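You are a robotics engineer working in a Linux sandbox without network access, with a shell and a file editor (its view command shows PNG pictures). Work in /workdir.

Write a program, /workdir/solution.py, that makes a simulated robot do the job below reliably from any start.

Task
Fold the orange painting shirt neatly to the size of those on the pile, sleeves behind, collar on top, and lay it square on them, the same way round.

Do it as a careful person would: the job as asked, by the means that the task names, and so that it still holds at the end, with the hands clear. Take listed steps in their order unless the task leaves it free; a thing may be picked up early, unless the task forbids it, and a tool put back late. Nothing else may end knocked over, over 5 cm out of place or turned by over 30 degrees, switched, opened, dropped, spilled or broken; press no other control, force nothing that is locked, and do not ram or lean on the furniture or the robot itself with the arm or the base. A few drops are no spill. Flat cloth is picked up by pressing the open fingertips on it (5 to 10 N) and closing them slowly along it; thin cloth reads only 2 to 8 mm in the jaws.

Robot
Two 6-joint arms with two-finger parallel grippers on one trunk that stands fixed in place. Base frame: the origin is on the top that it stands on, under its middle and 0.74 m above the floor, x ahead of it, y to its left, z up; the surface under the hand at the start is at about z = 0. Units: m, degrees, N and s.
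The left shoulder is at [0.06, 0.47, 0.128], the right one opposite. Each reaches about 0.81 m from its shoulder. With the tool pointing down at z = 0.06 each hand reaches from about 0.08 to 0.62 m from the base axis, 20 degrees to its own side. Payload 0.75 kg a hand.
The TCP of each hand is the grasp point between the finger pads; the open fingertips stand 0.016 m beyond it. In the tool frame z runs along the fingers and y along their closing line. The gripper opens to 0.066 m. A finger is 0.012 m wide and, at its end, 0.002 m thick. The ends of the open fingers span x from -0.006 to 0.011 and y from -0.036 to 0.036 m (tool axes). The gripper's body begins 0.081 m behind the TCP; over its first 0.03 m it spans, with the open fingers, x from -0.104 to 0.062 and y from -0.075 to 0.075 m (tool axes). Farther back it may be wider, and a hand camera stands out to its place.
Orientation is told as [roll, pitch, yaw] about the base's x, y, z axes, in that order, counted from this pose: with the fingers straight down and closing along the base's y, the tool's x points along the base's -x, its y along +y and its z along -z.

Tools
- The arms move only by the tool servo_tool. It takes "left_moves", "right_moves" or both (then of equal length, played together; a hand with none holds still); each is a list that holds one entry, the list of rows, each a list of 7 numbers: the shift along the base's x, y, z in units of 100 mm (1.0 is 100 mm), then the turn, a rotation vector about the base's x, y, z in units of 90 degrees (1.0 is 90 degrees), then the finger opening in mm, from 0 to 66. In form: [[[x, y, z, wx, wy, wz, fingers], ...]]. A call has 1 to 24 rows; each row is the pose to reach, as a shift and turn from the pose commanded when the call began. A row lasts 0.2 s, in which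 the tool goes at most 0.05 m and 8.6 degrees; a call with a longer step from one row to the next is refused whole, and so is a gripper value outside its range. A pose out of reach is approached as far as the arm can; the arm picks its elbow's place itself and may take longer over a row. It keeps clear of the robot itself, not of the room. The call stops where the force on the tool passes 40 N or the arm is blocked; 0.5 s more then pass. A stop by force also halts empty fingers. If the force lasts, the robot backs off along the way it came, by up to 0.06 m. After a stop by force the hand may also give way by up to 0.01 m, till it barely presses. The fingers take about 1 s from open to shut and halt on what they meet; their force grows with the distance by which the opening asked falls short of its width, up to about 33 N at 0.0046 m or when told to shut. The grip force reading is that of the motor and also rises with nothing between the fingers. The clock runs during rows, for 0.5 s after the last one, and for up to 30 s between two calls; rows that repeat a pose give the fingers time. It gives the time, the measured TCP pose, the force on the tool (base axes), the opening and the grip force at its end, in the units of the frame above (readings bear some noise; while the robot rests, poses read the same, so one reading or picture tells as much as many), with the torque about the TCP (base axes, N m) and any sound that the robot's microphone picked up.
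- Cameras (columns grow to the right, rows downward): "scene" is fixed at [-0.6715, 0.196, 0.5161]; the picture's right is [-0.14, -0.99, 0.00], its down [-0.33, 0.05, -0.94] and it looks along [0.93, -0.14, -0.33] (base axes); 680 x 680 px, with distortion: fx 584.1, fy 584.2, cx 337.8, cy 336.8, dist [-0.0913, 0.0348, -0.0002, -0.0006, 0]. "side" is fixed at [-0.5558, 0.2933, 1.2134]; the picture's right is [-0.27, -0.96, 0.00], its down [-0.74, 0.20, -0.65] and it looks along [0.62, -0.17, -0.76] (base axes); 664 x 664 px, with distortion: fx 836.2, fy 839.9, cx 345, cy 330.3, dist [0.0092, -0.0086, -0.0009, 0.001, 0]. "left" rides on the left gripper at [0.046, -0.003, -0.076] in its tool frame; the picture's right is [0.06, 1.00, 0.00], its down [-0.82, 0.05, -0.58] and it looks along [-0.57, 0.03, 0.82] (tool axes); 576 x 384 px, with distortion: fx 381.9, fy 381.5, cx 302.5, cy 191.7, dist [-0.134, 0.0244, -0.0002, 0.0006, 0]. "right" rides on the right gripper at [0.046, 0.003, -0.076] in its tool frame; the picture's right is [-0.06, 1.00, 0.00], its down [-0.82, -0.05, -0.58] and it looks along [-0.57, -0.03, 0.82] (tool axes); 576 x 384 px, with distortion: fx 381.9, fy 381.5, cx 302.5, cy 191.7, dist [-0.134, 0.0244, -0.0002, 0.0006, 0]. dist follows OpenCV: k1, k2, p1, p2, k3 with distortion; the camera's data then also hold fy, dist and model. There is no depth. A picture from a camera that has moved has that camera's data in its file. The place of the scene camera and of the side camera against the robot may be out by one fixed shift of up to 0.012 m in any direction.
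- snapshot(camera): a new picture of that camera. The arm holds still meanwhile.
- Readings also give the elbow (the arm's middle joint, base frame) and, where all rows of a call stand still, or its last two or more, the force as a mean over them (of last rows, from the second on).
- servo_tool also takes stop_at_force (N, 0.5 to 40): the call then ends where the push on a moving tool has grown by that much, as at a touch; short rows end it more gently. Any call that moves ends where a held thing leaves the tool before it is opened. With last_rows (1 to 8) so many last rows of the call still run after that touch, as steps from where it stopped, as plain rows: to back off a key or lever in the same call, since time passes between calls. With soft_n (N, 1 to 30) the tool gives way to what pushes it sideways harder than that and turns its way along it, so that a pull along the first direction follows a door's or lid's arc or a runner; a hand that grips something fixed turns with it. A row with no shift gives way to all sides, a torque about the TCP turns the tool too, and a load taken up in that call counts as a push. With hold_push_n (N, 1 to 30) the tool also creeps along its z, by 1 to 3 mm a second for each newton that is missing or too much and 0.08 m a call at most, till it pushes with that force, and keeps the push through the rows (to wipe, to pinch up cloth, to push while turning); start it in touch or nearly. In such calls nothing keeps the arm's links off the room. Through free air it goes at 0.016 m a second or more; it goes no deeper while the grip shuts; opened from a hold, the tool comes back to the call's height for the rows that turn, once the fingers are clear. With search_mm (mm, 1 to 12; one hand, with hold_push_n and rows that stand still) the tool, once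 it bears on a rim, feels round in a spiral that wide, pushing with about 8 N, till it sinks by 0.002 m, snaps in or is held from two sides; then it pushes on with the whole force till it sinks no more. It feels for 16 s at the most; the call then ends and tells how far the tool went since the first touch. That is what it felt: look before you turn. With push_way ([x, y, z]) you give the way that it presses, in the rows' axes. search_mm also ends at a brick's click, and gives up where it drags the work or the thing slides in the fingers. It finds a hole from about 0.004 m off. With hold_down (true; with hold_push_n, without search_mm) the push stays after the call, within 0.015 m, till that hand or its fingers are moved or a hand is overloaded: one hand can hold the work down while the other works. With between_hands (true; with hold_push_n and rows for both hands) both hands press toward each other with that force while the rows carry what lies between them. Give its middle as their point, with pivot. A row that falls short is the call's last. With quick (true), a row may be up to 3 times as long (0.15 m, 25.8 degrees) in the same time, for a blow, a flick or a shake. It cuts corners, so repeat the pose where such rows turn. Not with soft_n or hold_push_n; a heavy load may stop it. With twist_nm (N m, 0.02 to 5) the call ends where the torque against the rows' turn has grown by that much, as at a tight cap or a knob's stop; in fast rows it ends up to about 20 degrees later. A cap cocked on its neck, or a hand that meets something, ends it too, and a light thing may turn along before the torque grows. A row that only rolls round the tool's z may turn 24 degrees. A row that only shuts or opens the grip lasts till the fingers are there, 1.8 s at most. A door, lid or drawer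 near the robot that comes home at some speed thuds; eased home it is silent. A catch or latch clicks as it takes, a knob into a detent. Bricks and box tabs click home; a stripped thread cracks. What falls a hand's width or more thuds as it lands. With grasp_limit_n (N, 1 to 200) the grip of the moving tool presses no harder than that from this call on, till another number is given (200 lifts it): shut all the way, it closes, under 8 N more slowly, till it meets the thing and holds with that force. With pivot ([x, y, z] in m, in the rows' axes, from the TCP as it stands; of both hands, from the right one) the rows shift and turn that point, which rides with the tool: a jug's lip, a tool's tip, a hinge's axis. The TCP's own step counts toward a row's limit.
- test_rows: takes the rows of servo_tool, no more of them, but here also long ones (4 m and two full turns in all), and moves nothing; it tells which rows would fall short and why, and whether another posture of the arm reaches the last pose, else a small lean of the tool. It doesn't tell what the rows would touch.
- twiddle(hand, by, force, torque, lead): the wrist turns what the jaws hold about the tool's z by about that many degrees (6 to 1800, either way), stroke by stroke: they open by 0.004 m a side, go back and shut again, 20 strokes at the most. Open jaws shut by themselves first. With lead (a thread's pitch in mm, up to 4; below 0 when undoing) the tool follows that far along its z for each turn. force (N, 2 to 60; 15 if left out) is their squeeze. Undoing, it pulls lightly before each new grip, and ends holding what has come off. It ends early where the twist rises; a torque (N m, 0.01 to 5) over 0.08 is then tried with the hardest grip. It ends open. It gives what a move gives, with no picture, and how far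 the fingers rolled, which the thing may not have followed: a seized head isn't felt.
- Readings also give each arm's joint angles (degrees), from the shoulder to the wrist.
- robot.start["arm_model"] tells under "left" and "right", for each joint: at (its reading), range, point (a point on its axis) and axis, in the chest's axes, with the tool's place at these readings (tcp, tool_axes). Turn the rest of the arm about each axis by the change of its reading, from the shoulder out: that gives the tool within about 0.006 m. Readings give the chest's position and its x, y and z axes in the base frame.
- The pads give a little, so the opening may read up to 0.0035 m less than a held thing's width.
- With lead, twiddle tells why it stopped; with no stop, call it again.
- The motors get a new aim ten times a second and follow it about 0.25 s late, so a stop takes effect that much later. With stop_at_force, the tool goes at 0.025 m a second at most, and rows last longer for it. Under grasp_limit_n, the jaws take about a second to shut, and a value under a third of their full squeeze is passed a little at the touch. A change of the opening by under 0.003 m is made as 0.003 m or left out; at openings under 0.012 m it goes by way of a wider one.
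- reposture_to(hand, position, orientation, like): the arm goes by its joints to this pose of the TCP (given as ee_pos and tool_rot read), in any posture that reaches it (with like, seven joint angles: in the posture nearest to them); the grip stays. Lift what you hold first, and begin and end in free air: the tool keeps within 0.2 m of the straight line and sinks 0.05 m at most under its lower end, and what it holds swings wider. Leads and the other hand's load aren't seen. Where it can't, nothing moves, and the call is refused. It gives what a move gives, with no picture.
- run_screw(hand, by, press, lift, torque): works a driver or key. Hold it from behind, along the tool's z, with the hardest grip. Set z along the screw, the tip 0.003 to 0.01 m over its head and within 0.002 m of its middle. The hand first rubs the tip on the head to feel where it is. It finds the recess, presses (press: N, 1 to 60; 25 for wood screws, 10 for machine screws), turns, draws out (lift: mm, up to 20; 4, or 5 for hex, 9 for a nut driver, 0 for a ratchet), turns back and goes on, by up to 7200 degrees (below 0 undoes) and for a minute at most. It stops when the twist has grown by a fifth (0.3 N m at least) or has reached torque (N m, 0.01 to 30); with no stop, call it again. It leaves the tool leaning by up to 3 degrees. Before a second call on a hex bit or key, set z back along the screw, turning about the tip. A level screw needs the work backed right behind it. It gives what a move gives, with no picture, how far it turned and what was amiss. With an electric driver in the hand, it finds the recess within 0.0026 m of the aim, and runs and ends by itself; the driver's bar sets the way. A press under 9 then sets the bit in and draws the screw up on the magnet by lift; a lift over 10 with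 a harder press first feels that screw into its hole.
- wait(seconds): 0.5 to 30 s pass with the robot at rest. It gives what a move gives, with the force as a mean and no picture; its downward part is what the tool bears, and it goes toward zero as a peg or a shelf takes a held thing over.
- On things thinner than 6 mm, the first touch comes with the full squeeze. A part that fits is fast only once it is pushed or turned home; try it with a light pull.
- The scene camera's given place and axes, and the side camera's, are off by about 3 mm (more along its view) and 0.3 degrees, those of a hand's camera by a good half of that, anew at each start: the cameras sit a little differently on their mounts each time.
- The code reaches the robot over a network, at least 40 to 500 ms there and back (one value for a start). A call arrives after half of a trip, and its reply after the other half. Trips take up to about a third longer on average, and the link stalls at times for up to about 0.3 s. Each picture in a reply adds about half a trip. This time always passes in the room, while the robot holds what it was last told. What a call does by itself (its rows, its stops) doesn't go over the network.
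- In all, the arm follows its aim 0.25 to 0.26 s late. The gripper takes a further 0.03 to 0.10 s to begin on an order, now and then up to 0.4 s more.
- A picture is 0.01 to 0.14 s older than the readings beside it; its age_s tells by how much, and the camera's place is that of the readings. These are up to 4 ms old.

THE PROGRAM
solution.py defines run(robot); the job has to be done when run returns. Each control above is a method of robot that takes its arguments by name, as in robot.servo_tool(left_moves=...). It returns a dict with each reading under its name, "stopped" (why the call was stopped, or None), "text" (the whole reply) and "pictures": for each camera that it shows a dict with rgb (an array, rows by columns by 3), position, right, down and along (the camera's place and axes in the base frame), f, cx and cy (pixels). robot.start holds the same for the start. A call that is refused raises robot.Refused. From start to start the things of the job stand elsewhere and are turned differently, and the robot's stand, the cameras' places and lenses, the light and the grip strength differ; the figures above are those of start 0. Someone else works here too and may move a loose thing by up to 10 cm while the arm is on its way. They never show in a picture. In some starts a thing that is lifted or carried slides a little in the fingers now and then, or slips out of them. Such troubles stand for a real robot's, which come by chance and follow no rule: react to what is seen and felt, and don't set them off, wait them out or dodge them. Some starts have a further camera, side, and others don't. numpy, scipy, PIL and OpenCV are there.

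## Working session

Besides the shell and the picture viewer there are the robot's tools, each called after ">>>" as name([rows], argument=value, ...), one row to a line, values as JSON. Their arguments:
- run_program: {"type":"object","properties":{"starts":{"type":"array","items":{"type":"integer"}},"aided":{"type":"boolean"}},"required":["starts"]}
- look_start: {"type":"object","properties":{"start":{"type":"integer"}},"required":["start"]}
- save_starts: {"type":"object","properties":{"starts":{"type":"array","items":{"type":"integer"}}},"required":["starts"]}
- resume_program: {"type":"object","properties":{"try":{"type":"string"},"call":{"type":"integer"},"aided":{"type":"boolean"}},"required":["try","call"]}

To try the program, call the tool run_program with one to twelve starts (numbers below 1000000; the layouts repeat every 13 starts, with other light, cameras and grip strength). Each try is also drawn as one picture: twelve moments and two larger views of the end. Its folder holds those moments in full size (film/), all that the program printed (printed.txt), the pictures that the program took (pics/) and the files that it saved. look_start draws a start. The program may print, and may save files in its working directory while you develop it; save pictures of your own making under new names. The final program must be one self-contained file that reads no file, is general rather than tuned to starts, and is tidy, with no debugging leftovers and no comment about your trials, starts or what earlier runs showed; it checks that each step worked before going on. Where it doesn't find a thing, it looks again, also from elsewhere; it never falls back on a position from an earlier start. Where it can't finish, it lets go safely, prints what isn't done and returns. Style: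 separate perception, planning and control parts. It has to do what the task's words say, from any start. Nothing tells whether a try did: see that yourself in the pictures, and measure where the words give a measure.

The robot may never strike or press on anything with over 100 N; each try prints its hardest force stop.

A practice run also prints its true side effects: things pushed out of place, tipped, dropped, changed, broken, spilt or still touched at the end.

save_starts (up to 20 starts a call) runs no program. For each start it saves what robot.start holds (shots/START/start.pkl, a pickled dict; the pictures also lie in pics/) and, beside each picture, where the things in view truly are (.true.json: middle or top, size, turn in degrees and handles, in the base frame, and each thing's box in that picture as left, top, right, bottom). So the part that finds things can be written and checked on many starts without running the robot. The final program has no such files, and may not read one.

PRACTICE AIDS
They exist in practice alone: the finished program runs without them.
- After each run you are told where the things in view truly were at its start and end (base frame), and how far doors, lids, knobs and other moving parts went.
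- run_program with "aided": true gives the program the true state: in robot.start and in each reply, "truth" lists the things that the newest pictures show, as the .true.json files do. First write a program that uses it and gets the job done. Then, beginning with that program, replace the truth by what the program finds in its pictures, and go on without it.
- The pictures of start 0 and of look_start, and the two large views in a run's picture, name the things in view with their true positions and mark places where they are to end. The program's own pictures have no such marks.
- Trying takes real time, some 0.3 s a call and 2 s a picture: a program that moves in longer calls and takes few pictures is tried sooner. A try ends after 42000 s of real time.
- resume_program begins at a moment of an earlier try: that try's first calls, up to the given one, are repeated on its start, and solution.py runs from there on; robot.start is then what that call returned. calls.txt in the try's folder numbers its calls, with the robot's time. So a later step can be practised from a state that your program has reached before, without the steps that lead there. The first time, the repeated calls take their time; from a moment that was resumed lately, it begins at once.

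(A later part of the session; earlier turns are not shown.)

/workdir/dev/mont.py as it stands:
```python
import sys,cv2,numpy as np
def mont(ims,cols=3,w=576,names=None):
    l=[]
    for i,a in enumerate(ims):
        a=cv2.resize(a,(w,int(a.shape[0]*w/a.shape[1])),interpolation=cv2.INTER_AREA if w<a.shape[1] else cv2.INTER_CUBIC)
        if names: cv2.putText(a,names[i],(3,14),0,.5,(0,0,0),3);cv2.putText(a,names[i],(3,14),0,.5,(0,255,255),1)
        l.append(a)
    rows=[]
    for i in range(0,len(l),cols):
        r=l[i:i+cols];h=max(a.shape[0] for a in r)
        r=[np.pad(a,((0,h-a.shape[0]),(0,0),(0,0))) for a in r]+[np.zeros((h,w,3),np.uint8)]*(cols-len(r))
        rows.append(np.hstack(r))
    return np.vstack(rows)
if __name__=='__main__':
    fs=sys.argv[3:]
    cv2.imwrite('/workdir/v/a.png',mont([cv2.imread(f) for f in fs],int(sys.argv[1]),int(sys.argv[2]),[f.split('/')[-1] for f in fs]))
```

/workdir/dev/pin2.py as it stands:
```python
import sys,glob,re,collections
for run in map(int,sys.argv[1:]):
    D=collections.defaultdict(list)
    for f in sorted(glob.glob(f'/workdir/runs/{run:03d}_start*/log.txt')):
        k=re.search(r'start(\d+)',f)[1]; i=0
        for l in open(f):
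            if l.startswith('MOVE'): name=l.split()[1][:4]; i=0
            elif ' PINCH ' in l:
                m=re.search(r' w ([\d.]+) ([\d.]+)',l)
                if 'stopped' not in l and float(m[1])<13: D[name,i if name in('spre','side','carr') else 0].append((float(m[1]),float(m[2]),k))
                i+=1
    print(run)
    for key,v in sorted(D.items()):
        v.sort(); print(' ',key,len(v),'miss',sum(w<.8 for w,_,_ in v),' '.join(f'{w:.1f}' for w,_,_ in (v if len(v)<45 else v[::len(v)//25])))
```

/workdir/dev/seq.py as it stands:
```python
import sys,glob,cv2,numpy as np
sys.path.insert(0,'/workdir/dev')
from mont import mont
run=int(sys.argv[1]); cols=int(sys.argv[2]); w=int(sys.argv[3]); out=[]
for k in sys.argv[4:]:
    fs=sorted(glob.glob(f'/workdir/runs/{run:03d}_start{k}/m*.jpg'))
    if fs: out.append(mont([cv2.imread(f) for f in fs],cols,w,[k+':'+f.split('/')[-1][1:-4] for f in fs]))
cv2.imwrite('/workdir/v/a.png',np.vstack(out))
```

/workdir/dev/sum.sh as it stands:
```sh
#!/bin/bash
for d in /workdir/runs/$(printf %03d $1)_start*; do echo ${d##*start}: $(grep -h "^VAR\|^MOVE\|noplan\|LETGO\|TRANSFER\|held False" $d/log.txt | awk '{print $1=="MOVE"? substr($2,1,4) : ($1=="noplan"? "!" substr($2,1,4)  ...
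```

```bash
cd /workdir/dev; ./sum.sh 22 900; echo; ./sum.sh 21 700; echo; ./sum.sh 20 600
```

```text
65: floor=0.016 toe=0.2 last=(0.06,0.118) draw draw stre spre side [ a side did not stay folded in] spre spre spre spre draw stre spre spre spre spre draw stre
66: floor=0.009 toe=0.2 last=(0.06,0.118) draw draw stre draw draw stre spre spre spre spre draw stre spre side side towi !half half !carr [ the right hand cannot follow the path] draw draw
67: floor=0.016 toe=0.3 last=(0.06,0.118) draw draw stre [ a move was cut short (it fell short)] spre spre side side towi !half half MISS !half half carr MISS carr [ the shirt does not lie square on the pile] clea draw draw stre spre spre side side
68: floor=0.016 toe=0.3 last=(0.06,0.118) draw draw stre spre spre side side towi half [ the shirt is not folded like the others] draw draw stre MISS stre draw stre spre spre side side towi !half half MISS !half half
69: floor=0.009 toe=0.2 last=(0.085,0.118) draw draw stre draw draw stre spre side side towi half carr [ the shirt does not lie square on the pile] clea draw draw stre draw draw
70: floor=0.009 toe=0.3 last=(0.085,0.118) draw draw stre [ a move was cut short (stopped in row 19 (left hand): the arm was bloc] spre MISS spre spre spre spre draw stre [ a move was cut short (stopped in row 18 (left hand): the arm was bloc] spre spre side side [ a side did not stay folded in] draw stre
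71: floor=0.016 toe=0.3 last=(0.085,0.118) draw draw stre spre spre spre side side towi !half half MISS half [ the cloth slipped out of the fingers] draw stre spre spre spre spre draw stre [ a move was cut short (it fell short)]
72: floor=0.009 toe=0.2 last=(0.085,0.118) draw draw stre spre spre side side [ a side did not stay folded in] draw stre spre spre spre spre side side towi !half half carr
74: floor=0.009 toe=0.3 last=(0.06,0.118) draw draw stre spre spre side side towi !half half carr MISS carr [ again] clea draw draw stre draw stre spre spre
75: floor=0.016 toe=0.2 last=(0.085,0.118) draw draw stre spre spre spre spre draw stre spre spre spre spre side side towi half MISS !half half MISS !half half [ the shirt is not where it was left] draw
76: floor=0.016 toe=0.2 last=(0.06,0.118) draw draw stre spre spre spre side side towi half MISS half MISS half carr MISS [ the shirt is not folded like the others] draw MISS draw draw stre spre spre spre spre
77: floor=0.009 toe=0.3 last=(0.085,0.118) draw draw stre spre spre side [ a side did not stay folded in] draw stre spre [ a move was cut short (it fell short)] MISS draw !stre !stre !stre !stre !stre !stre !stre !stre !stre !stre !stre !stre !draw !draw draw stre [ the cloth slipped out of the fingers] [ the shirt was not found] [ the shirt was not found] [ the shirt was not found] [ the shirt was not found] [ the shirt was not found] [ the shirt was not found] [ the shirt was not found] [ the shirt was not found] [ the shirt was not found] [ the shirt was not found] [ the shirt was not found] [ the shirt was not found] [ the shirt was not found]

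52: lane=0.068 draw draw stre spre !spre spre spre side side towi !half half refo carr [ the shirt does not lie square on the pile] clea draw draw stre draw draw stre spre [ a move was cut short (it fell short)] spre [ a move was cut short (it fell short)] draw stre draw
53: lane=0.06 draw draw stre [ a move was cut short (stopped in row 11 (right hand): the held thing ] draw draw stre draw stre spre MISS spre spre side side towi !half half carr
54: lane=0.06 draw draw stre spre spre side side towi !half half MISS !half half carr
55: lane=0.06 draw draw stre spre [ a move was cut short (it fell short)] spre [ a move was cut short (it fell short)] spre [ a move was cut short (it fell short)] spre [ a move was cut short (it fell short)] spre side side towi !half half MISS !half half MISS !half half [ the cloth slipped out of the fingers] draw draw stre [ a move was cut short (stopped in row 11 (right hand): the held thing ] draw draw stre spre spre spre side side towi !half half carr [ the shirt does not lie square on the pile] clea draw draw
56: lane=0.068 draw draw stre spre spre MISS spre side MISS side side MISS side towi !half half [ the shirt is not folded like the others] draw draw stre draw stre spre side side towi !half half [ the shirt is not folded like the others] draw draw stre draw stre [ a move was cut short (stopped in row 10 (left hand): the held thing l] draw
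57: lane=0.06 draw draw stre spre MISS spre MISS draw stre spre MISS spre MISS draw stre draw stre [ a move was cut short (stopped in row 11 (right hand): the held thing ] draw draw stre spre MISS spre MISS draw stre spre MISS draw stre draw stre spre draw stre
58: lane=0.068 draw draw stre spre spre side side towi !half half carr
59: lane=0.068 draw draw stre spre spre side side towi !half half carr
61: lane=0.06 draw draw stre spre spre spre MISS side side towi !half half MISS !half half MISS !half half MISS [ the fingers got no hold on the cloth] draw draw stre spre spre MISS spre spre spre draw stre spre [ a move was cut short (stopped in row 12 (right hand): the held thing ] spre [ a move was cut short (it fell short)] spre [ a move was cut short (it fell short)] spre [ a move was cut short (it fell short)] spre [ a move was cut short (it fell short)] draw [ a move was cut short (stopped in row 10 (left hand): the held thing l] draw stre [ a move was cut short (stopped in row 11 (right hand): the held thing ] draw draw stre
62: lane=0.068 draw draw stre draw stre spre spre spre spre side side towi half carr
63: lane=0.068 draw draw stre spre spre side side [ a move was cut short (it fell short)] MISS side [ a move was cut short (it fell short)] MISS side towi half [ the shirt is not folded like the others] draw draw draw draw stre draw stre spre side side [ a move was cut short (it fell short)] MISS side [ a move was cut short (it fell short)] MISS side [ a move was cut short (it fell short)] MISS [ the fingers got no hold on the cloth] draw stre draw stre spre MISS
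64: lane=0.06 draw draw stre spre draw stre MISS stre draw draw stre draw stre draw stre [ a move was cut short (stopped in row 11 (left hand): the held thing l] draw draw stre draw [ a move was cut short (stopped in row 11 (right hand): the held thing ] draw stre spre spre side side towi half [ the shirt is not folded like the others]

39: draw draw stre draw draw stre draw draw stre draw stre spre spre spre side side towi !half half carr
40: draw draw stre [ the cloth slipped out of the fingers] draw draw stre draw stre spre spre [ a move was cut short (stopped in row 4 (left hand): the held thing le] draw stre spre spre spre spre spre spre spre
41: draw draw stre spre spre side side towi half MISS !half half MISS !half half [ a move was cut short (stopped in row 4 (right hand): the held thing l] draw draw stre draw draw stre draw draw stre
42: draw draw stre spre spre side side towi !half half MISS !half half MISS !half half carr !carr [ the left hand cannot follow the path] clea draw draw stre spre spre side side
43: draw draw stre spre spre spre spre spre spre spre spre spre spre spre spre spre
44: [ a move was cut short (it fell short)] draw draw spre draw stre draw stre spre spre spre spre spre spre spre spre
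45: draw draw stre spre spre spre side [ a side did not stay folded in] spre side side towi !half half carr carr [ the shirt is not folded like the others] draw draw stre draw
46: draw draw stre spre spre spre spre spre spre spre side side towi half [ the shirt is not folded like the others] draw draw stre draw
48: draw draw stre spre side side !towi towi !half half refo MISS [ the shirt is not folded like the others] draw draw stre draw draw stre draw stre draw draw stre draw
49: draw draw stre spre spre side side towi half MISS half refo [ the shirt is not folded like the others] draw draw draw stre spre spre spre
50: draw draw stre spre spre spre side side towi half carr carr [ the shirt is not folded like the others] draw draw spre draw stre
51: draw draw stre spre spre [ a move was cut short (it fell short)] spre [ a move was cut short (it fell short)] spre [ a move was cut short (it fell short)] spre [ a move was cut short (it fell short)] spre [ a move was cut short (it fell short)] spre [ a move was cut short (it fell short)] spre [ a move was cut short (it fell short)] spre [ a move was cut short (it fell short)] spre [ a move was cut short (it fell short)] spre [ a move was cut short (it fell short)] spre [ a move was cut short (it fell short)] spre [ a move was cut short (it fell short)] spre [ a move was cut short (it fell sho
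```

```bash
cd /workdir/dev; ./py pin2.py 22; ./py pin2.py 21
```

```text
22
  ('carr', 0) 7 miss 0 3.6 3.9 4.3 5.2 5.5 6.6 7.0
  ('carr', 1) 7 miss 0 5.0 6.2 6.3 6.8 7.4 7.8 8.0
  ('clea', 0) 3 miss 0 1.9 4.2 4.4
  ('draw', 0) 58 miss 1 0.0 2.2 2.8 2.9 3.2 3.2 3.2 3.4 3.4 3.5 3.6 3.6 3.7 3.7 3.9 3.9 3.9 3.9 4.1 4.2 4.3 4.3 4.4 4.4 4.6 4.7 4.8 4.9 5.0
  ('half', 0) 34 miss 7 0.0 0.0 0.0 0.0 0.3 0.5 0.6 1.5 1.6 1.6 1.8 2.1 2.1 2.3 2.5 2.5 2.7 2.7 2.7 2.8 2.8 3.0 3.1 3.2 3.2 3.2 3.5 3.7 3.9 4.0 4.0 4.2 4.3 4.9
  ('side', 0) 28 miss 0 1.8 2.1 2.1 2.2 2.3 2.4 2.5 2.5 2.7 2.8 2.8 2.8 2.8 3.0 3.0 3.0 3.2 3.2 3.2 3.4 3.5 3.6 3.6 3.7 3.7 3.7 4.3 4.4
  ('side', 1) 28 miss 0 2.5 2.8 2.9 3.0 3.1 3.1 3.2 3.2 3.2 3.2 3.2 3.2 3.2 3.4 3.5 3.5 3.5 3.6 3.6 3.7 3.8 3.8 4.0 4.1 4.4 4.6 4.7 5.3
  ('spre', 0) 64 miss 0 1.9 2.3 2.5 2.8 2.8 2.9 2.9 3.0 3.0 3.0 3.1 3.2 3.2 3.4 3.5 3.5 3.5 3.6 3.6 3.7 3.7 3.8 3.9 3.9 3.9 4.0 4.0 4.1 4.3 4.3 4.3 4.4
  ('spre', 1) 64 miss 0 1.4 2.2 2.5 2.5 2.8 2.8 2.9 3.1 3.2 3.2 3.2 3.2 3.2 3.4 3.4 3.4 3.5 3.5 3.6 3.6 3.7 3.7 3.8 3.9 4.2 4.2 4.2 4.2 4.4 4.4 4.7 5.1
  ('stre', 0) 66 miss 0 1.5 1.9 2.2 2.3 2.3 2.6 2.8 2.9 3.0 3.0 3.1 3.2 3.4 3.4 3.5 3.5 3.5 3.6 3.7 3.9 3.9 4.0 4.1 4.2 4.2 4.4 4.6 4.7 4.8 5.1 5.2 5.5 6.5
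  ('towi', 0) 20 miss 0 1.8 2.1 2.6 2.6 3.0 3.0 3.2 3.2 3.2 3.4 3.7 3.9 3.9 4.0 4.0 4.0 4.0 4.4 4.6 5.1
21
  ('carr', 0) 7 miss 0 5.9 6.1 6.1 6.4 6.5 7.3 7.6
  ('carr', 1) 7 miss 0 3.6 4.3 4.4 6.0 6.1 6.7 6.8
  ('clea', 0) 2 miss 0 2.2 4.9
  ('draw', 0) 77 miss 0 2.1 2.6 3.0 3.0 3.0 3.2 3.3 3.4 3.4 3.6 3.6 3.7 3.7 3.7 3.8 3.9 4.0 4.0 4.1 4.2 4.2 4.2 4.4 4.8 5.0 5.0
  ('half', 0) 36 miss 7 0.0 0.0 0.0 0.0 0.0 0.7 0.7 1.5 2.2 2.4 2.6 2.9 3.0 3.0 3.0 3.2 3.2 3.2 3.3 3.4 3.4 3.5 3.5 3.5 3.6 3.6 3.7 3.7 3.7 3.8 3.8 4.3 4.3 4.4 4.4 4.8
  ('refo', 0) 2 miss 0 3.4 3.8
  ('side', 0) 29 miss 2 0.0 0.0 2.0 2.0 2.2 2.5 2.6 2.7 2.8 2.8 3.0 3.0 3.0 3.0 3.0 3.2 3.2 3.2 3.2 3.4 3.5 3.5 3.7 3.8 4.1 4.2 4.2 4.3 4.8
  ('side', 1) 29 miss 0 2.2 2.2 2.3 2.6 2.8 2.8 2.9 3.0 3.0 3.0 3.0 3.0 3.2 3.2 3.2 3.3 3.4 3.4 3.4 3.5 3.5 3.6 3.7 3.7 3.7 3.8 4.2 4.2 4.4
  ('spre', 0) 53 miss 3 0.0 0.0 2.0 2.6 2.8 2.9 3.0 3.1 3.2 3.2 3.2 3.2 3.3 3.3 3.4 3.5 3.6 3.6 3.6 3.7 3.7 3.7 3.7 3.9 4.1 4.2 7.0
  ('spre', 1) 53 miss 10 0.0 0.0 0.0 0.0 0.0 2.2 2.5 2.6 2.7 2.8 2.9 3.0 3.0 3.0 3.0 3.2 3.2 3.3 3.4 3.4 3.6 3.6 3.6 3.8 4.0 4.3 4.8
  ('stre', 0) 82 miss 1 0.0 2.2 2.3 2.5 2.7 3.0 3.2 3.2 3.3 3.4 3.6 3.6 3.6 3.7 3.7 3.8 4.0 4.1 4.2 4.2 4.2 4.3 4.4 4.5 4.7 5.0 5.2 5.7
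  ('towi', 0) 26 miss 0 1.9 2.9 3.2 3.2 3.2 3.3 3.3 3.4 3.4 3.6 3.6 3.6 3.7 3.7 3.7 3.8 3.9 4.0 4.0 4.0 4.1 4.1 4.1 4.2 4.2 4.6
```

```bash
cd /workdir/dev; ./py seq.py 22 7 270 77 70; grep -v " view " ../runs/022_start77/log.txt | grep -n "BENCH\|MOVE\|LETGO\|STATE\|PINCH\|blocked" | cut -c1-220 | tail -75 | head -64
```

```text
30:BENCH -0.258 0.4 (np.float64(-0.458), np.float64(0.65)) right [0.0993 0.2218] -150.44345652911142 0.035403973287216534 0.04699999999999992 0.192 {'left': array([-0.5, -0.2,  0.4,  0.8,  0.5,  1.3]), 'right': array([-0
35:STATE opened misfit 52.2 lack 145 share 0.2 print 0 flanks [(73, 153), (73, 191), (75, 191)]
36:MOVE drawing_out 0.1 44 from [[0.116, -0.143, 0.004]] to [[0.32, -0.5, 0.02]]
39:#44 t=65.5 PINCH r [ 0.1155 -0.1435  0.0007] aim [ 0.1164 -0.1435  0.008 ] F [0.0, 1.4, 7.5] w 3.9 7.8 
48:STATE hung misfit 40.0 lack 153 share 0.36 print 0 flanks [(58, 318), (58, 318), (60, 332)]
49:MOVE drawing_out 0.12 48 from [[0.171, -0.168, 0.004]] to [[0.18, -0.02, 0.02]]
52:#55 t=101.6 PINCH r [ 0.1694 -0.1712  0.001 ] aim [ 0.1706 -0.1685  0.008 ] F [1.0, 2.3, 7.8] w 4.6 4.2 
61:STATE hung by a corner misfit 41.6 lack 155 share 0.34 print 0 flanks [(58, 322), (60, 322), (61, 179)]
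62:MOVE stretching 0.09 37 from [[0.329, -0.45, 0.0], [0.186, -0.017, 0.0]] to [[0.12, -0.3, 0.012], [0.12, 0.06, 0.012]]
67:#67 t=138.6 PINCH r [ 0.3293 -0.4538  0.0019] aim [ 0.3292 -0.4504  0.004 ] F [-1.0, -0.3, 8.9] w 4.4 4.2 
68:#67 t=138.6 PINCH l [ 0.1792 -0.0184 -0.0009] aim [ 0.1859 -0.0172  0.004 ] F [-2.0, 5.2, 8.4] w 3.5 2.5 
78:STATE opened misfit 33.3 lack 186 share 0.46 print 0 flanks [(26, 12), (44, 159), (46, 225)]
79:MOVE spreading 1.44 46 from [[0.211, -0.371, 0.0], [0.365, -0.058, 0.0]] to [[-0.008, -0.286, 0.012], [0.118, 0.015, 0.012]]
84:#78 t=167.7 PINCH r [ 0.2153 -0.3711  0.0006] aim [ 0.211  -0.3708  0.004 ] F [3.8, 1.8, 8.0] w 3.9 5.6 
85:#78 t=167.7 PINCH l [ 0.3636 -0.0617  0.0012] aim [ 0.3652 -0.0585  0.004 ] F [0.1, -1.2, 6.1] w 3.2 19.8 
98:STATE spread misfit 8.0 lack 30 share 0.89 print 861 flanks [(28, 18), (45, 324), (46, 46)]
99:MOVE spreading 0.32 39 from [[0.365, -0.296, 0.0], [0.365, 0.028, 0.0]] to [[0.021, -0.261, 0.012], [0.126, 0.03, 0.012]]
104:#92 t=206.2 PINCH r [ 0.3708 -0.2977  0.0018] aim [ 0.3652 -0.2957  0.004 ] F [5.0, 1.3, 7.1] w 3.7 5.6 
105:#92 t=206.2 PINCH l [0.3683 0.0244 0.0007] aim [0.3654 0.0281 0.004 ] F [4.1, -5.3, 8.4] w 3.2 6.5 
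120:MOVE side_fold 0.3 17 from [[0.366, -0.357, 0.0], [0.366, -0.049, 0.0]] to [[0.148, -0.285, 0.018], [0.327, -0.036, 0.014]]
125:#106 t=239.6 PINCH r [ 0.3698 -0.3609  0.0035] aim [ 0.3656 -0.3574  0.004 ] F [4.3, 1.2, 7.3] w 3.2 4.7 
126:#106 t=239.6 PINCH l [ 0.37   -0.0532  0.0014] aim [ 0.3656 -0.049   0.004 ] F [4.1, -5.9, 9.4] w 3.7 19.7 
135:LETGO <run_path>.Trouble: a side did not stay folded in
143:STATE opened misfit 36.0 lack 163 share 0.65 print 0 flanks [(44, 371), (65, 97), (70, 371)]
144:MOVE drawing_out 2.99 48 from [[0.028, -0.294, 0.004]] to [[0.18, -0.02, 0.02]]
147:#123 t=271.9 PINCH r [ 0.0243 -0.2934  0.0003] aim [ 0.0283 -0.2941  0.008 ] F [1.1, 1.2, 8.7] w 5.3 12.4 
157:STATE hung by a corner misfit 40.4 lack 154 share 0.38 print 0 flanks [(48, 139), (51, 82), (54, 139)]
158:MOVE stretching 0.15 37 from [[0.361, -0.339, 0.0], [0.188, -0.01, 0.0]] to [[0.167, -0.317, 0.012], [0.12, 0.04, 0.012]]
163:#137 t=317.2 PINCH r [ 0.3639 -0.3387  0.0019] aim [ 0.3608 -0.3393  0.004 ] F [-0.8, -0.3, 8.6] w 3.9 5.7 
164:#137 t=317.2 PINCH l [ 0.1887 -0.0115  0.0012] aim [ 0.1879 -0.0103  0.004 ] F [0.8, 0.8, 8.4] w 6.9 12.1 
174:STATE opened misfit 36.1 lack 136 share 0.47 print 0 flanks [(47, 329), (47, 45), (52, 277)]
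175:MOVE spreading 2.02 47 from [[0.202, -0.325, 0.0], [0.1, 0.012, 0.0]] to [[-0.014, -0.285, 0.012], [0.117, 0.015, 0.012]]
180:LETGO <run_path>.Trouble: a move was cut short (it fell short)
190:STATE opened misfit 36.0 lack 138 share 0.47 print 0 flanks [(47, 47), (54, 36), (54, 273)]
191:MOVE drawing_out 0.08 48 from [[0.382, -0.129, 0.004]] to [[0.18, -0.02, 0.02]]
194:#159 t=373.4 PINCH r [ 0.3867 -0.1296  0.0016] aim [ 0.3821 -0.1294  0.008 ] F [-1.5, -2.4, 9.9] w 3.7 8.6 
204:STATE hung by a corner misfit 38.4 lack 188 share 0.39 print 0 flanks [(51, 328), (53, 303), (54, 303)]
205:blocked right ndarray [0 1 2 3 4 5] [ 0.184 -0.466  0.075]
207:blocked right ndarray [0 1 2 3 4 5] [ 0.184 -0.466  0.075]
209:blocked right ndarray [0 1 2 3 4 5] [ 0.184 -0.466  0.075]
211:blocked right ndarray [0 1 2 3 4 5] [ 0.184 -0.466  0.075]
213:blocked right ndarray [0 1 2 3 4 5] [ 0.184 -0.466  0.075]
215:blocked right ndarray [0 1 2 3 4 5] [ 0.184 -0.466  0.075]
217:blocked right ndarray [0 1 2 3 4] [ 0.165 -0.401  0.075]
219:blocked right ndarray [0 1 2 3 4 5] [ 0.165 -0.401  0.075]
221:blocked right ndarray [0 1 2 3 4 5] [ 0.165 -0.401  0.075]
223:blocked right ndarray [0 1 2 3 4 5] [ 0.165 -0.401  0.075]
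225:blocked right ndarray [0 1 2 3 4 5] [ 0.165 -0.401  0.075]
227:blocked right ndarray [0 1 2 3 4 5] [ 0.165 -0.401  0.075]
229:blocked right ndarray [0 1 2 3 4 5] [ 0.184 -0.466  0.079]
231:blocked right ndarray [0 1 2 3 4] [ 0.165 -0.401  0.079]
233:MOVE drawing_out 0.04 48 from [[0.295, -0.367, 0.004]] to [[0.32, -0.5, 0.02]]
236:#172 t=421.4 PINCH r [ 0.2962 -0.3671  0.0021] aim [ 0.295  -0.3672  0.008 ] F [-0.6, -0.7, 9.7] w 3.9 20.0 
246:STATE hung by a corner misfit 37.8 lack 160 share 0.44 print 0 flanks [(60, 340), (61, 330), (62, 340)]
247:MOVE stretching 1.56 40 from [[0.304, -0.532, 0.0], [0.085, -0.19, 0.0]] to [[0.167, -0.317, 0.012], [0.12, 0.04, 0.012]]
252:#187 t=459.4 PINCH r [ 0.3029 -0.5319 -0.0001] aim [ 0.3042 -0.532   0.0003] F [-9.1, 1.9, 21.3] w 2.3 7.8 
253:#187 t=459.4 PINCH l [ 0.0894 -0.1931  0.0007] aim [ 0.0851 -0.1901  0.002 ] F [-0.4, -8.2, 6.1] w 3.5 4.5 
256:LETGO <run_path>.Trouble: the cloth slipped out of the fingers
276:LETGO <run_path>.Trouble: the shirt was not found
293:LETGO <run_path>.Trouble: the shirt was not found
311:LETGO <run_path>.Trouble: the shirt was not found
327:LETGO <run_path>.Trouble: the shirt was not found
344:LETGO <run_path>.Trouble: the shirt was not found
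361:LETGO <run_path>.Trouble: the shirt was not found
```

View /workdir/v/a.png

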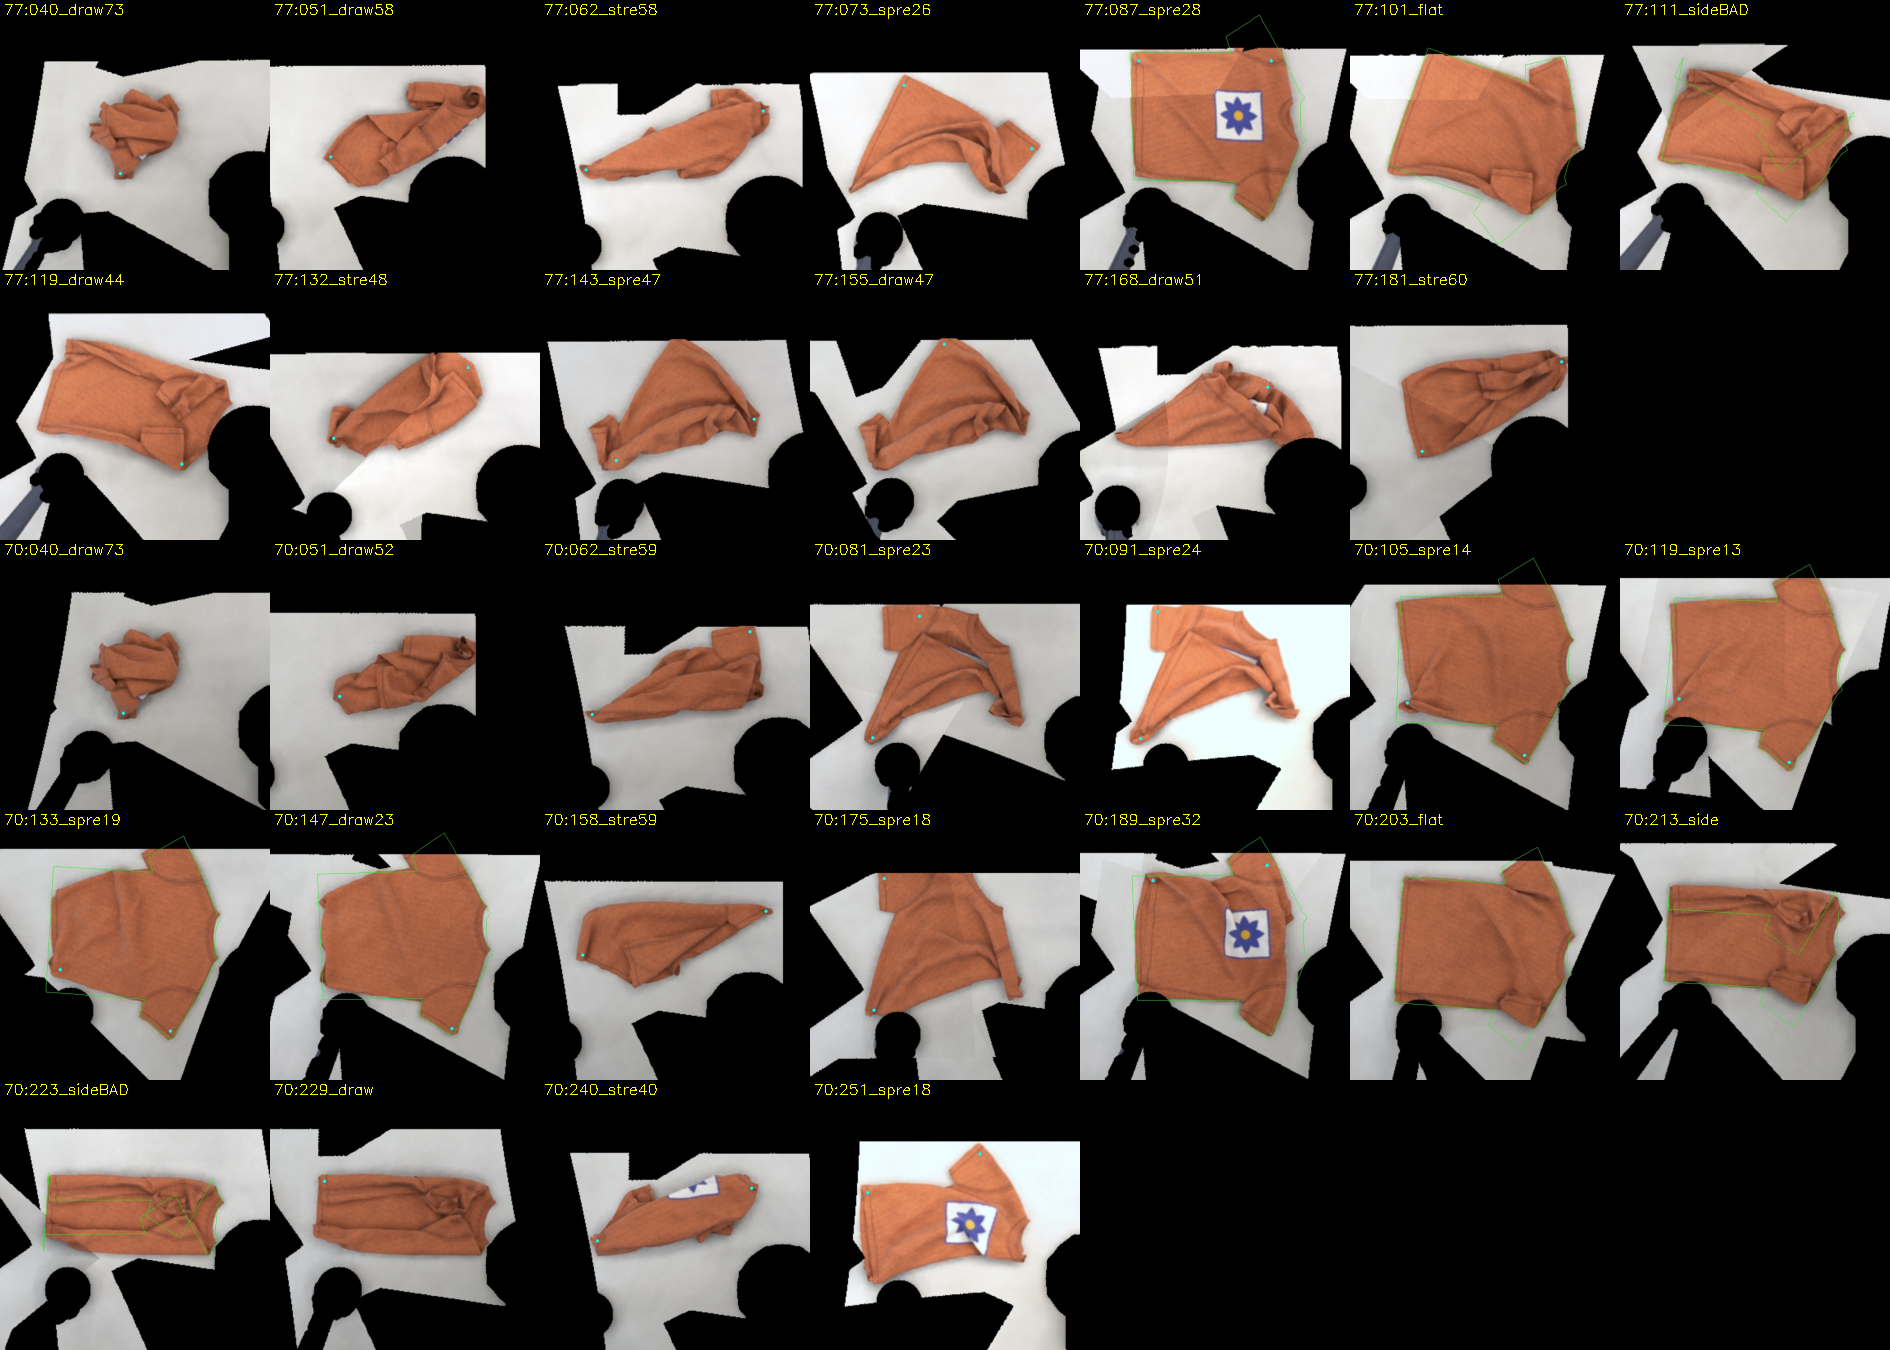

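```bash
cd /workdir/dev; grep -v "^#[0-9]* view " ../runs/022_start77/log.txt | sed -n '246,264p' | cut -c1-330; grep "^#1[89][0-9] view" ../runs/022_start77/log.txt | cut -c1-250; ls ../runs/022_start77 ../runs/022_start77/film; grep -v "^#[0-9]* view " ../runs/022_start77/log.txt | sed -n '175,184p' | cut -c1-430
```

```text
STATE hung by a corner misfit 37.8 lack 160 share 0.44 print 0 flanks [(60, 340), (61, 330), (62, 340)]
MOVE stretching 1.56 40 from [[0.304, -0.532, 0.0], [0.085, -0.19, 0.0]] to [[0.167, -0.317, 0.012], [0.12, 0.04, 0.012]]
#182 t=450.9 r=7667 l n=13q tip [ 0.085 -0.19   0.075] err [-5.7 -2.   1.1] q [ 93  53  35 -17  69  39] F [0.2, 7.4, -0.9] w 39.1 0.1  
#182 t=450.9 r=7667 r n=13q tip [ 0.304 -0.532  0.075] err [ 1.  -1.7 -0.9] q [ -11  -16  135   -4   58 -131] F [2.9, 0.0, 0.7] w 39.1 0.0  
#185 t=453.9 r=7678 r n=2 tip [ 0.304 -0.532  0.004] err [-2.9 -0.2  3.1] q [ -11   -6  142   -5   41 -129] F [1.0, 0.7, 1.2] w 39.1 0.0  
#185 t=453.9 r=7678 l n=2 tip [ 0.085 -0.19   0.004] err [-1.  -1.4  4.9] q [ 92  60  33 -14  67  38] F [0.4, 6.9, 0.9] w 39.1 0.1  
#187 t=459.4 PINCH r [ 0.3029 -0.5319 -0.0001] aim [ 0.3042 -0.532   0.0003] F [-9.1, 1.9, 21.3] w 2.3 7.8 
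#187 t=459.4 PINCH l [ 0.0894 -0.1931  0.0007] aim [ 0.0851 -0.1901  0.002 ] F [-0.4, -8.2, 6.1] w 3.5 4.5 
#188 t=464.8 r=7867 r n=22 tip [ 0.536 -0.335  0.3  ] err [1.7 1.3 2.5] q [ 18  22  43  -6 100 -80] F [1.3, 1.0, 1.6] w 0.0 0.3  
#188 t=464.8 r=7867 l n=22 tip [0.481 0.088 0.3  ] err [-2.  -5.5 16.8] q [ 41  21  51   4  73 -42] F [-0.2, 0.5, 0.7] w 3.5 3.9  
LETGO <run_path>.Trouble: the cloth slipped out of the fingers
#189 t=466.1 r=7886 r n=1 tip [ 0.536 -0.335  0.3  ] err [1.7 1.6 1.3] q [ 18  22  43  -6 100 -80] F [2.0, 0.7, 2.2] w 29.9 0.1  
#190 t=468.0 r=7911 r n=6q tip [ 0.205 -0.403  0.341] err [-2.1 -2.8 -7. ] q [ 25 -42 100   0 105   0] F [1.5, 0.3, 2.6] w 29.9 0.0  
#191 t=471.9 r=7968 l n=14 tip [ 0.25 -0.15  0.05] err [ 2.  -3.7 13.6] q [73 45 54  1 53 -8] F [0.6, 0.6, 0.3] w 3.5 3.9  
#192 t=473.2 r=7994 l n=1 tip [ 0.25 -0.15  0.05] err [ 0.3 -4.2 10.4] q [73 45 54  1 53 -8] F [0.9, -2.1, 0.5] w 30.4 0.1  
#193 t=474.3 r=8035 l n=2 tip [ 0.25 -0.15  0.13] err [-1.5 -3.6  0.1] q [73 38 54  1 55 -8] F [0.7, -1.5, -2.3] w 30.4 0.0  
#194 t=477.2 r=8054 l n=9q tip [0.125 0.205 0.455] err [3.  2.1 9.8] q [ 103  -10   58  -41  120 -125] F [0.0, -1.8, 3.0] w 66.0 0.0  
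#194 t=477.2 r=8054 r n=9q tip [ 0.205 -0.403  0.341] err [-3.5 -2.4 -7.9] q [ 25 -42 100   0 105   0] F [0.9, 0.4, 1.4] w 66.0 0.0  
#196 t=480.5 r=8062 l n=7q tip [0.208 0.403 0.343] err [-3.4  0.2 11.5] q [  25  -42  100    0  105 -125] F [0.4, -0.7, 2.2] w 66.0 0.1  
#181 view right [[0.114, -0.193, 0.002], [0.23, -0.186, 0.002], [0.3, -0.374, 0.027], [0.246, -0.342, 0.031]] [0.269, -0.487, 0.03] 0.44 0.057 C [[0.333, -0.497, 0.017], [0.257, -0.143, 0.009], [0.072, -0.179, 0.011], [0.248, -0.518, 0.03]]
#195 view left [[0.475, -0.099, -0.66], [0.467, -0.206, -0.726], [0.451, -0.085, -0.739], [0.41, -0.2, -0.737]] [0.364, -0.103, -0.734] 0.2 -0.638 C [[0.526, -0.201, -0.736], [0.443, -0.031, -0.677], [0.321, -0.066, -0.727], [0.352, -0.184, -0.733]]
#197 view right [[0.475, -0.099, -0.66], [0.467, -0.206, -0.726], [0.451, -0.085, -0.739], [0.41, -0.2, -0.737]] [0.364, -0.103, -0.734] 0.2 -0.638 C [[0.526, -0.201, -0.736], [0.443, -0.031, -0.677], [0.321, -0.066, -0.727], [0.352, -0.184, -0.733]]
#199 view left [[0.475, -0.099, -0.66], [0.467, -0.206, -0.726], [0.451, -0.085, -0.739], [0.41, -0.2, -0.737]] [0.364, -0.103, -0.734] 0.2 -0.638 C [[0.526, -0.201, -0.736], [0.443, -0.031, -0.677], [0.321, -0.066, -0.727], [0.352, -0.184, -0.733]]
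../runs/022_start77:
calls.txt
d
film
film.png
log.txt
m040_draw73.jpg
m051_draw58.jpg
m062_stre58.jpg
m073_spre26.jpg
m087_spre28.jpg
m101_flat.jpg
m111_sideBAD.jpg
m119_draw44.jpg
m132_stre48.jpg
m143_spre47.jpg
m155_draw47.jpg
m168_draw51.jpg
m181_stre60.jpg
pics
printed.txt
solution.py

../runs/022_start77/film:
00_0s.png
01_24s.png
02_66s.png
03_102s.png
04_139s.png
05_186s.png
06_250s.png
07_317s.png
08_415s.png
09_519s.png
10_677s.png
11_797s.png
MOVE spreading 2.02 47 from [[0.202, -0.325, 0.0], [0.1, 0.012, 0.0]] to [[-0.014, -0.285, 0.012], [0.117, 0.015, 0.012]]
#144 t=344.2 r=6249 l n=12q tip [0.088 0.009 0.075] err [-2.3 -1.7  0.3] q [ 84  45  50   5 110  12] F [-0.8, 6.3, -1.6] w 39.1 0.1  
#144 t=344.2 r=6249 r n=12q tip [ 0.189 -0.329  0.075] err [4.  3.  1.6] q [ 60 -18 137 -11  71 -42] F [0.1, 0.0, 1.1] w 39.1 0.1  
#147 t=347.3 r=6263 r n=2 tip [ 0.188 -0.329  0.006] err [0. 0. 0.] q [ 59  -9 145 -12  54 -40] F [-0.2, 1.5, 1.1] w 39.1 0.1  ["left hand out of reach, approached as far as the arm can: row 2 (row 2: the arm would meet the robot's body; short by 0.008 m and 0.0 degrees)"]
#147 t=347.3 r=6263 l n=2 tip [0.085 0.008 0.016] err [0. 0. 0.] q [ 85  47  57   5 100  11] F [0.6, -0.7, 1.6] w 39.1 0.0  ["left hand out of reach, approached as far as the arm can: row 2 (row 2: the arm would meet the robot's body; short by 0.008 m and 0.0 degrees)"]
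LETGO <run_path>.Trouble: a move was cut short (it fell short)
#148 t=348.2 r=6282 l n=1 tip [0.085 0.008 0.016] err [-0.   0.5 -1.5] q [ 85  47  57   5 100  11] F [0.2, 0.4, 1.0] w 39.1 0.1  
#149 t=349.8 r=6316 l n=4 tip [0.085 0.008 0.13 ] err [  0.5   4.8 -13.5] q [ 83  38  50   8 110  25] F [-0.2, -0.7, -1.8] w 39.1 0.1  
#150 t=350.8 r=6334 r n=1 tip [ 0.188 -0.329  0.006] err [-0.3 -1.1 -2.4] q [ 59  -9 145 -12  54 -40] F [0.0, -0.4, 1.4] w 39.1 0.1  
#151 t=352.4 r=6356 r n=4 tip [ 0.188 -0.329  0.13 ] err [-1.1 -2.5 -5.8] q [ 59 -22 129 -10  84 -39] F [0.4, -0.3, -2.2] w 39.1 0.1  
```

```bash
cd /workdir/dev; for k in 70 67 71; do echo == $k; grep -v "^#[0-9]* view " ../runs/022_start$k/log.txt | grep -B7 -A1 "LETGO.*\(cut short\|slipped\)" | cut -c1-400; done
```

```text
== 70
#66 t=142.7 r=1608 l n=2 tip [ 0.178 -0.012  0.004] err [ 0.2 -1.1  3.5] q [76 35 78  0 67 14] F [0.6, -0.4, 0.7] w 39.0 0.1  
#67 t=151.9 PINCH r [ 0.382  -0.3978  0.0035] aim [ 0.3808 -0.3982  0.004 ] F [0.2, -0.4, 8.2] w 4.4 5.6 
#67 t=151.9 PINCH l [ 0.1744 -0.0161  0.0038] aim [ 0.1783 -0.0121  0.004 ] F [-1.1, 1.6, 7.6] w 2.9 8.6 
#68 t=156.9 r=2005 r n=20 tip [ 0.48  -0.344  0.3  ] err [0.6 0.4 4.1] q [ 17  20  45   0 113 -81] F [-1.7, -0.7, -1.8] w 4.1 3.8  
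#68 t=156.9 r=2005 l n=20 tip [0.421 0.108 0.3  ] err [ 0.3 -0.2  1.3] q [ 45  22  43   0  95 -37] F [-2.4, 2.3, -1.6] w 2.6 8.0  
#69 t=161.7 r=2130 r n=20 tip [ 0.106 -0.295  0.014] err [0. 0. 0.] q [ 81  -5 139  -6  63 -13] F [0.3, 0.5, 0.3] w 26.2 0.1 stopped in row 19 (left hand): the arm was blocked (arm near the robot's body); the commanded pose is now the measured one ['stops so far: 1', "stopped in row 19 (left hand): the arm was blocked (arm near the robot's body); the commanded pose is now the measured one"]
#69 t=161.7 r=2130 l n=20 tip [0.061 0.061 0.009] err [0. 0. 0.] q [ 93   9 125 -14  23  25] F [0.0, 3.8, 0.2] w 25.6 0.0 stopped in row 19 (left hand): the arm was blocked (arm near the robot's body); the commanded pose is now the measured one ['stops so far: 1', "stopped in row 19 (left hand): the arm was blocked (arm near the robot's body); the commanded pose is now the measured one"]
LETGO <run_path>.Trouble: a move was cut short (stopped in row 19 (left hand): the arm was blocked (arm near the robot's body); the commanded pose is now the measured one)
#70 t=163.0 r=2155 l n=1 tip [0.061 0.061 0.009] err [-0.5  0.3 -0.1] q [ 93   9 125 -14  23  25] F [-0.5, 2.0, 0.0] w 29.6 0.1  ['stops so far: 1']
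--
#162 t=400.1 r=5989 l n=2 tip [ 0.214 -0.057  0.004] err [ 0.4 -0.4  3.4] q [74 47 57  0 76 -3] F [0.0, -1.0, 1.4] w 39.0 0.1  ['stops so far: 1']
#163 t=409.3 PINCH r [ 0.3223 -0.5048  0.0009] aim [ 0.3208 -0.5053  0.004 ] F [-1.2, 1.1, 7.5] w 2.3 29.4 
#163 t=409.3 PINCH l [ 0.2202 -0.0586  0.0037] aim [ 0.2138 -0.0571  0.004 ] F [0.8, 1.2, 8.2] w 3.5 8.9 
#164 t=414.4 r=6272 r n=20 tip [ 0.468 -0.369  0.29 ] err [ 1.6  1.6 -0.9] q [ 14  15  54   0 110 -83] F [5.9, 1.8, 2.5] w 2.2 30.3  ['stops so far: 1']
#164 t=414.4 r=6272 l n=20 tip [0.405 0.105 0.289] err [ 0.7 -0.2 -1.5] q [ 47  23  43   0  99 -36] F [-1.4, 1.8, -1.1] w 3.4 8.1  ['stops so far: 1']
#165 t=419.2 r=6359 r n=19 tip [ 0.105 -0.296  0.016] err [0. 0. 0.] q [ 82  -5 140  -6  64 -12] F [-0.2, 0.6, -0.1] w 26.2 0.0 stopped in row 18 (left hand): the arm was blocked (arm near the robot's body); the commanded pose is now the measured one ['stops so far: 2', "stopped in row 18 (left hand): the arm was blocked (arm near the robot's body); the commanded pose is now the measured one"]
#165 t=419.2 r=6359 l n=19 tip [0.061 0.063 0.008] err [0. 0. 0.] q [ 93   9 125 -15  23  26] F [0.5, 3.2, 0.6] w 26.3 0.0 stopped in row 18 (left hand): the arm was blocked (arm near the robot's body); the commanded pose is now the measured one ['stops so far: 2', "stopped in row 18 (left hand): the arm was blocked (arm near the robot's body); the commanded pose is now the measured one"]
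LETGO <run_path>.Trouble: a move was cut short (stopped in row 18 (left hand): the arm was blocked (arm near the robot's body); the commanded pose is now the measured one)
#166 t=420.8 r=6384 l n=1 tip [0.061 0.063 0.008] err [-0.6 -0.2 -0. ] q [ 93   9 125 -15  23  26] F [0.6, 2.2, 0.6] w 30.4 0.0  ['stops so far: 2']
== 67
#69 t=144.6 r=2034 l n=21 tip [0.451 0.169 0.325] err [-0.3 -4.3  7.5] q [ 38  19  43   0  98 -45] F [-1.9, 1.7, -2.1] w 3.6 10.6  
#70 t=149.9 r=2166 r n=21 tip [ 0.114 -0.291  0.087] err [ 1.9  2.9 -0.8] q [ 77 -20 136  -4  74 -19] F [0.8, -0.4, -1.8] w 25.6 0.1  
#70 t=149.9 r=2166 l n=21 tip [0.06  0.117 0.087] err [ 1.2 -1.8  3.5] q [ 91  -3 118  -2  55   9] F [-0.9, 1.1, -1.6] w 25.6 0.0  
held True
#71 t=153.3 r=2175 l n=12q tip [0.23  0.236 0.465] err [ 1.4 -3.8  5. ] q [ 17 -15  72  58 109 122] F [0.5, -0.5, -2.2] w 65.6 0.1  
#71 t=153.3 r=2175 r n=12q tip [ 0.205 -0.403  0.341] err [-0.8  2.1  1.5] q [ 25 -42 100   0 105 -19] F [-0.6, 1.3, -3.0] w 65.6 0.2  
#73 t=155.9 r=2182 l n=6q tip [ 0.199 -0.035  0.47 ] err [0. 0. 0.] q [ 68  25  13  15  94 150] F [-0.7, 2.1, -1.2] w 65.6 0.0  ['left hand out of reach, approached as far as the arm can: row 5 (row 5: the arm is stretched; short by 0.013 m and 1.0 degrees)']
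LETGO <run_path>.Trouble: a move was cut short (it fell short)
#74 t=156.8 r=2184 l n=1 tip [ 0.199 -0.035  0.47 ] err [ 0.7 -0.2  0.2] q [ 68  25  13  15  94 150] F [-1.1, 1.0, -0.5] w 65.6 0.0  
== 71
#154 t=350.1 r=5464 r n=17q tip [ 0.27  -0.129  0.075] err [-1.   1.2  1.9] q [51 19 92 13 79 50] F [0.9, 1.5, 2.2] w 39.1 0.0  
#157 t=353.2 r=5481 r n=2 tip [ 0.27  -0.129  0.004] err [0.5 0.2 2.2] q [51 25 97 14 68 47] F [0.9, 0.2, 2.2] w 39.1 0.1  
#157 t=353.2 r=5481 l n=2 tip [ 0.134 -0.122  0.004] err [-0.5 -0.8  3.5] q [ 89  60  33 -18  86 -93] F [-0.7, -1.5, 8.1] w 38.9 0.8  
#158 t=356.3 PINCH r [ 0.2712 -0.1171  0.0021] aim [ 0.2707 -0.1156  0.004 ] F [-2.4, -4.7, 11.6] w 3.9 5.0 
#158 t=356.3 PINCH l [ 0.1355 -0.1142  0.0076] aim [ 0.1348 -0.1093  0.004 ] F [-0.3, -9.0, 9.4] w 1.6 0.0 
#159 t=360.0 r=5659 r n=13 tip [ 0.262 -0.307  0.127] err [ 0.3  0.8 -4.1] q [ 31  -7 115   9  85  32] F [2.7, 1.8, -1.0] w 1.8 32.3  
#159 t=360.0 r=5659 l n=13 tip [ 0.126 -0.301  0.127] err [ 0.7 -0.7  6.4] q [ 90  58  36 -44  28 -61] F [0.2, 3.6, 1.0] w 0.0 25.8  
LETGO <run_path>.Trouble: the cloth slipped out of the fingers
#160 t=361.3 r=5686 l n=1 tip [ 0.126 -0.301  0.127] err [-1.4 -1.5  7.4] q [ 90  58  36 -44  28 -61] F [-1.2, -2.3, 1.2] w 29.9 0.0  
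--
#266 t=637.3 r=9584 l n=20 tip [0.445 0.145 0.289] err [ 0.5 -4.  10.8] q [ 40  23  43   0  98 -42] F [0.0, 0.5, 0.2] w 2.1 33.1  ['stops so far: 1, the hardest at 40 N']
#267 t=642.0 r=9651 r n=19 tip [ 0.135 -0.316  0.087] err [ 4.5  0.5 -2. ] q [ 76 -13 132  -9  84 -19] F [-0.2, -0.4, -1.7] w 25.5 0.0  ['stops so far: 1, the hardest at 40 N']
#267 t=642.0 r=9651 l n=19 tip [0.08  0.097 0.087] err [ 1.2 -4.5  5.2] q [ 87   7 105   0  67   4] F [-0.7, 0.5, -1.8] w 26.0 0.1  ['stops so far: 1, the hardest at 40 N']
held True
#268 t=645.2 r=9657 l n=11q tip [0.247 0.264 0.455] err [ 1.3 -4.5  8.3] q [ 22 -11  59  40 117 121] F [0.2, -0.5, -0.6] w 66.0 0.1  ['stops so far: 1, the hardest at 40 N']
#268 t=645.2 r=9657 r n=11q tip [ 0.205 -0.403  0.341] err [ 1.9 -0.4 -0.7] q [ 25 -42 100   0 105 -19] F [0.3, 1.2, -1.8] w 65.5 0.0  ['stops so far: 1, the hardest at 40 N']
#270 t=648.1 r=9664 l n=6q tip [ 0.214 -0.014  0.471] err [0. 0. 0.] q [ 66  25  10  15  98 150] F [-0.3, 1.7, -0.8] w 66.0 0.1  ['left hand out of reach, approached as far as the arm can: row 5 (row 5: the arm is stretched; short by 0.038 m and 3.0 degrees)', 'stops so far: 1, the hardest at 40 N']
LETGO <run_path>.Trouble: a move was cut short (it fell short)
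#271 t=649.0 r=9665 l n=1 tip [ 0.214 -0.014  0.471] err [ 0.7 -0.5  0.7] q [ 66  25  10  15  98 150] F [-0.7, 1.0, -0.8] w 66.0 0.1  ['stops so far: 1, the hardest at 40 N']
```

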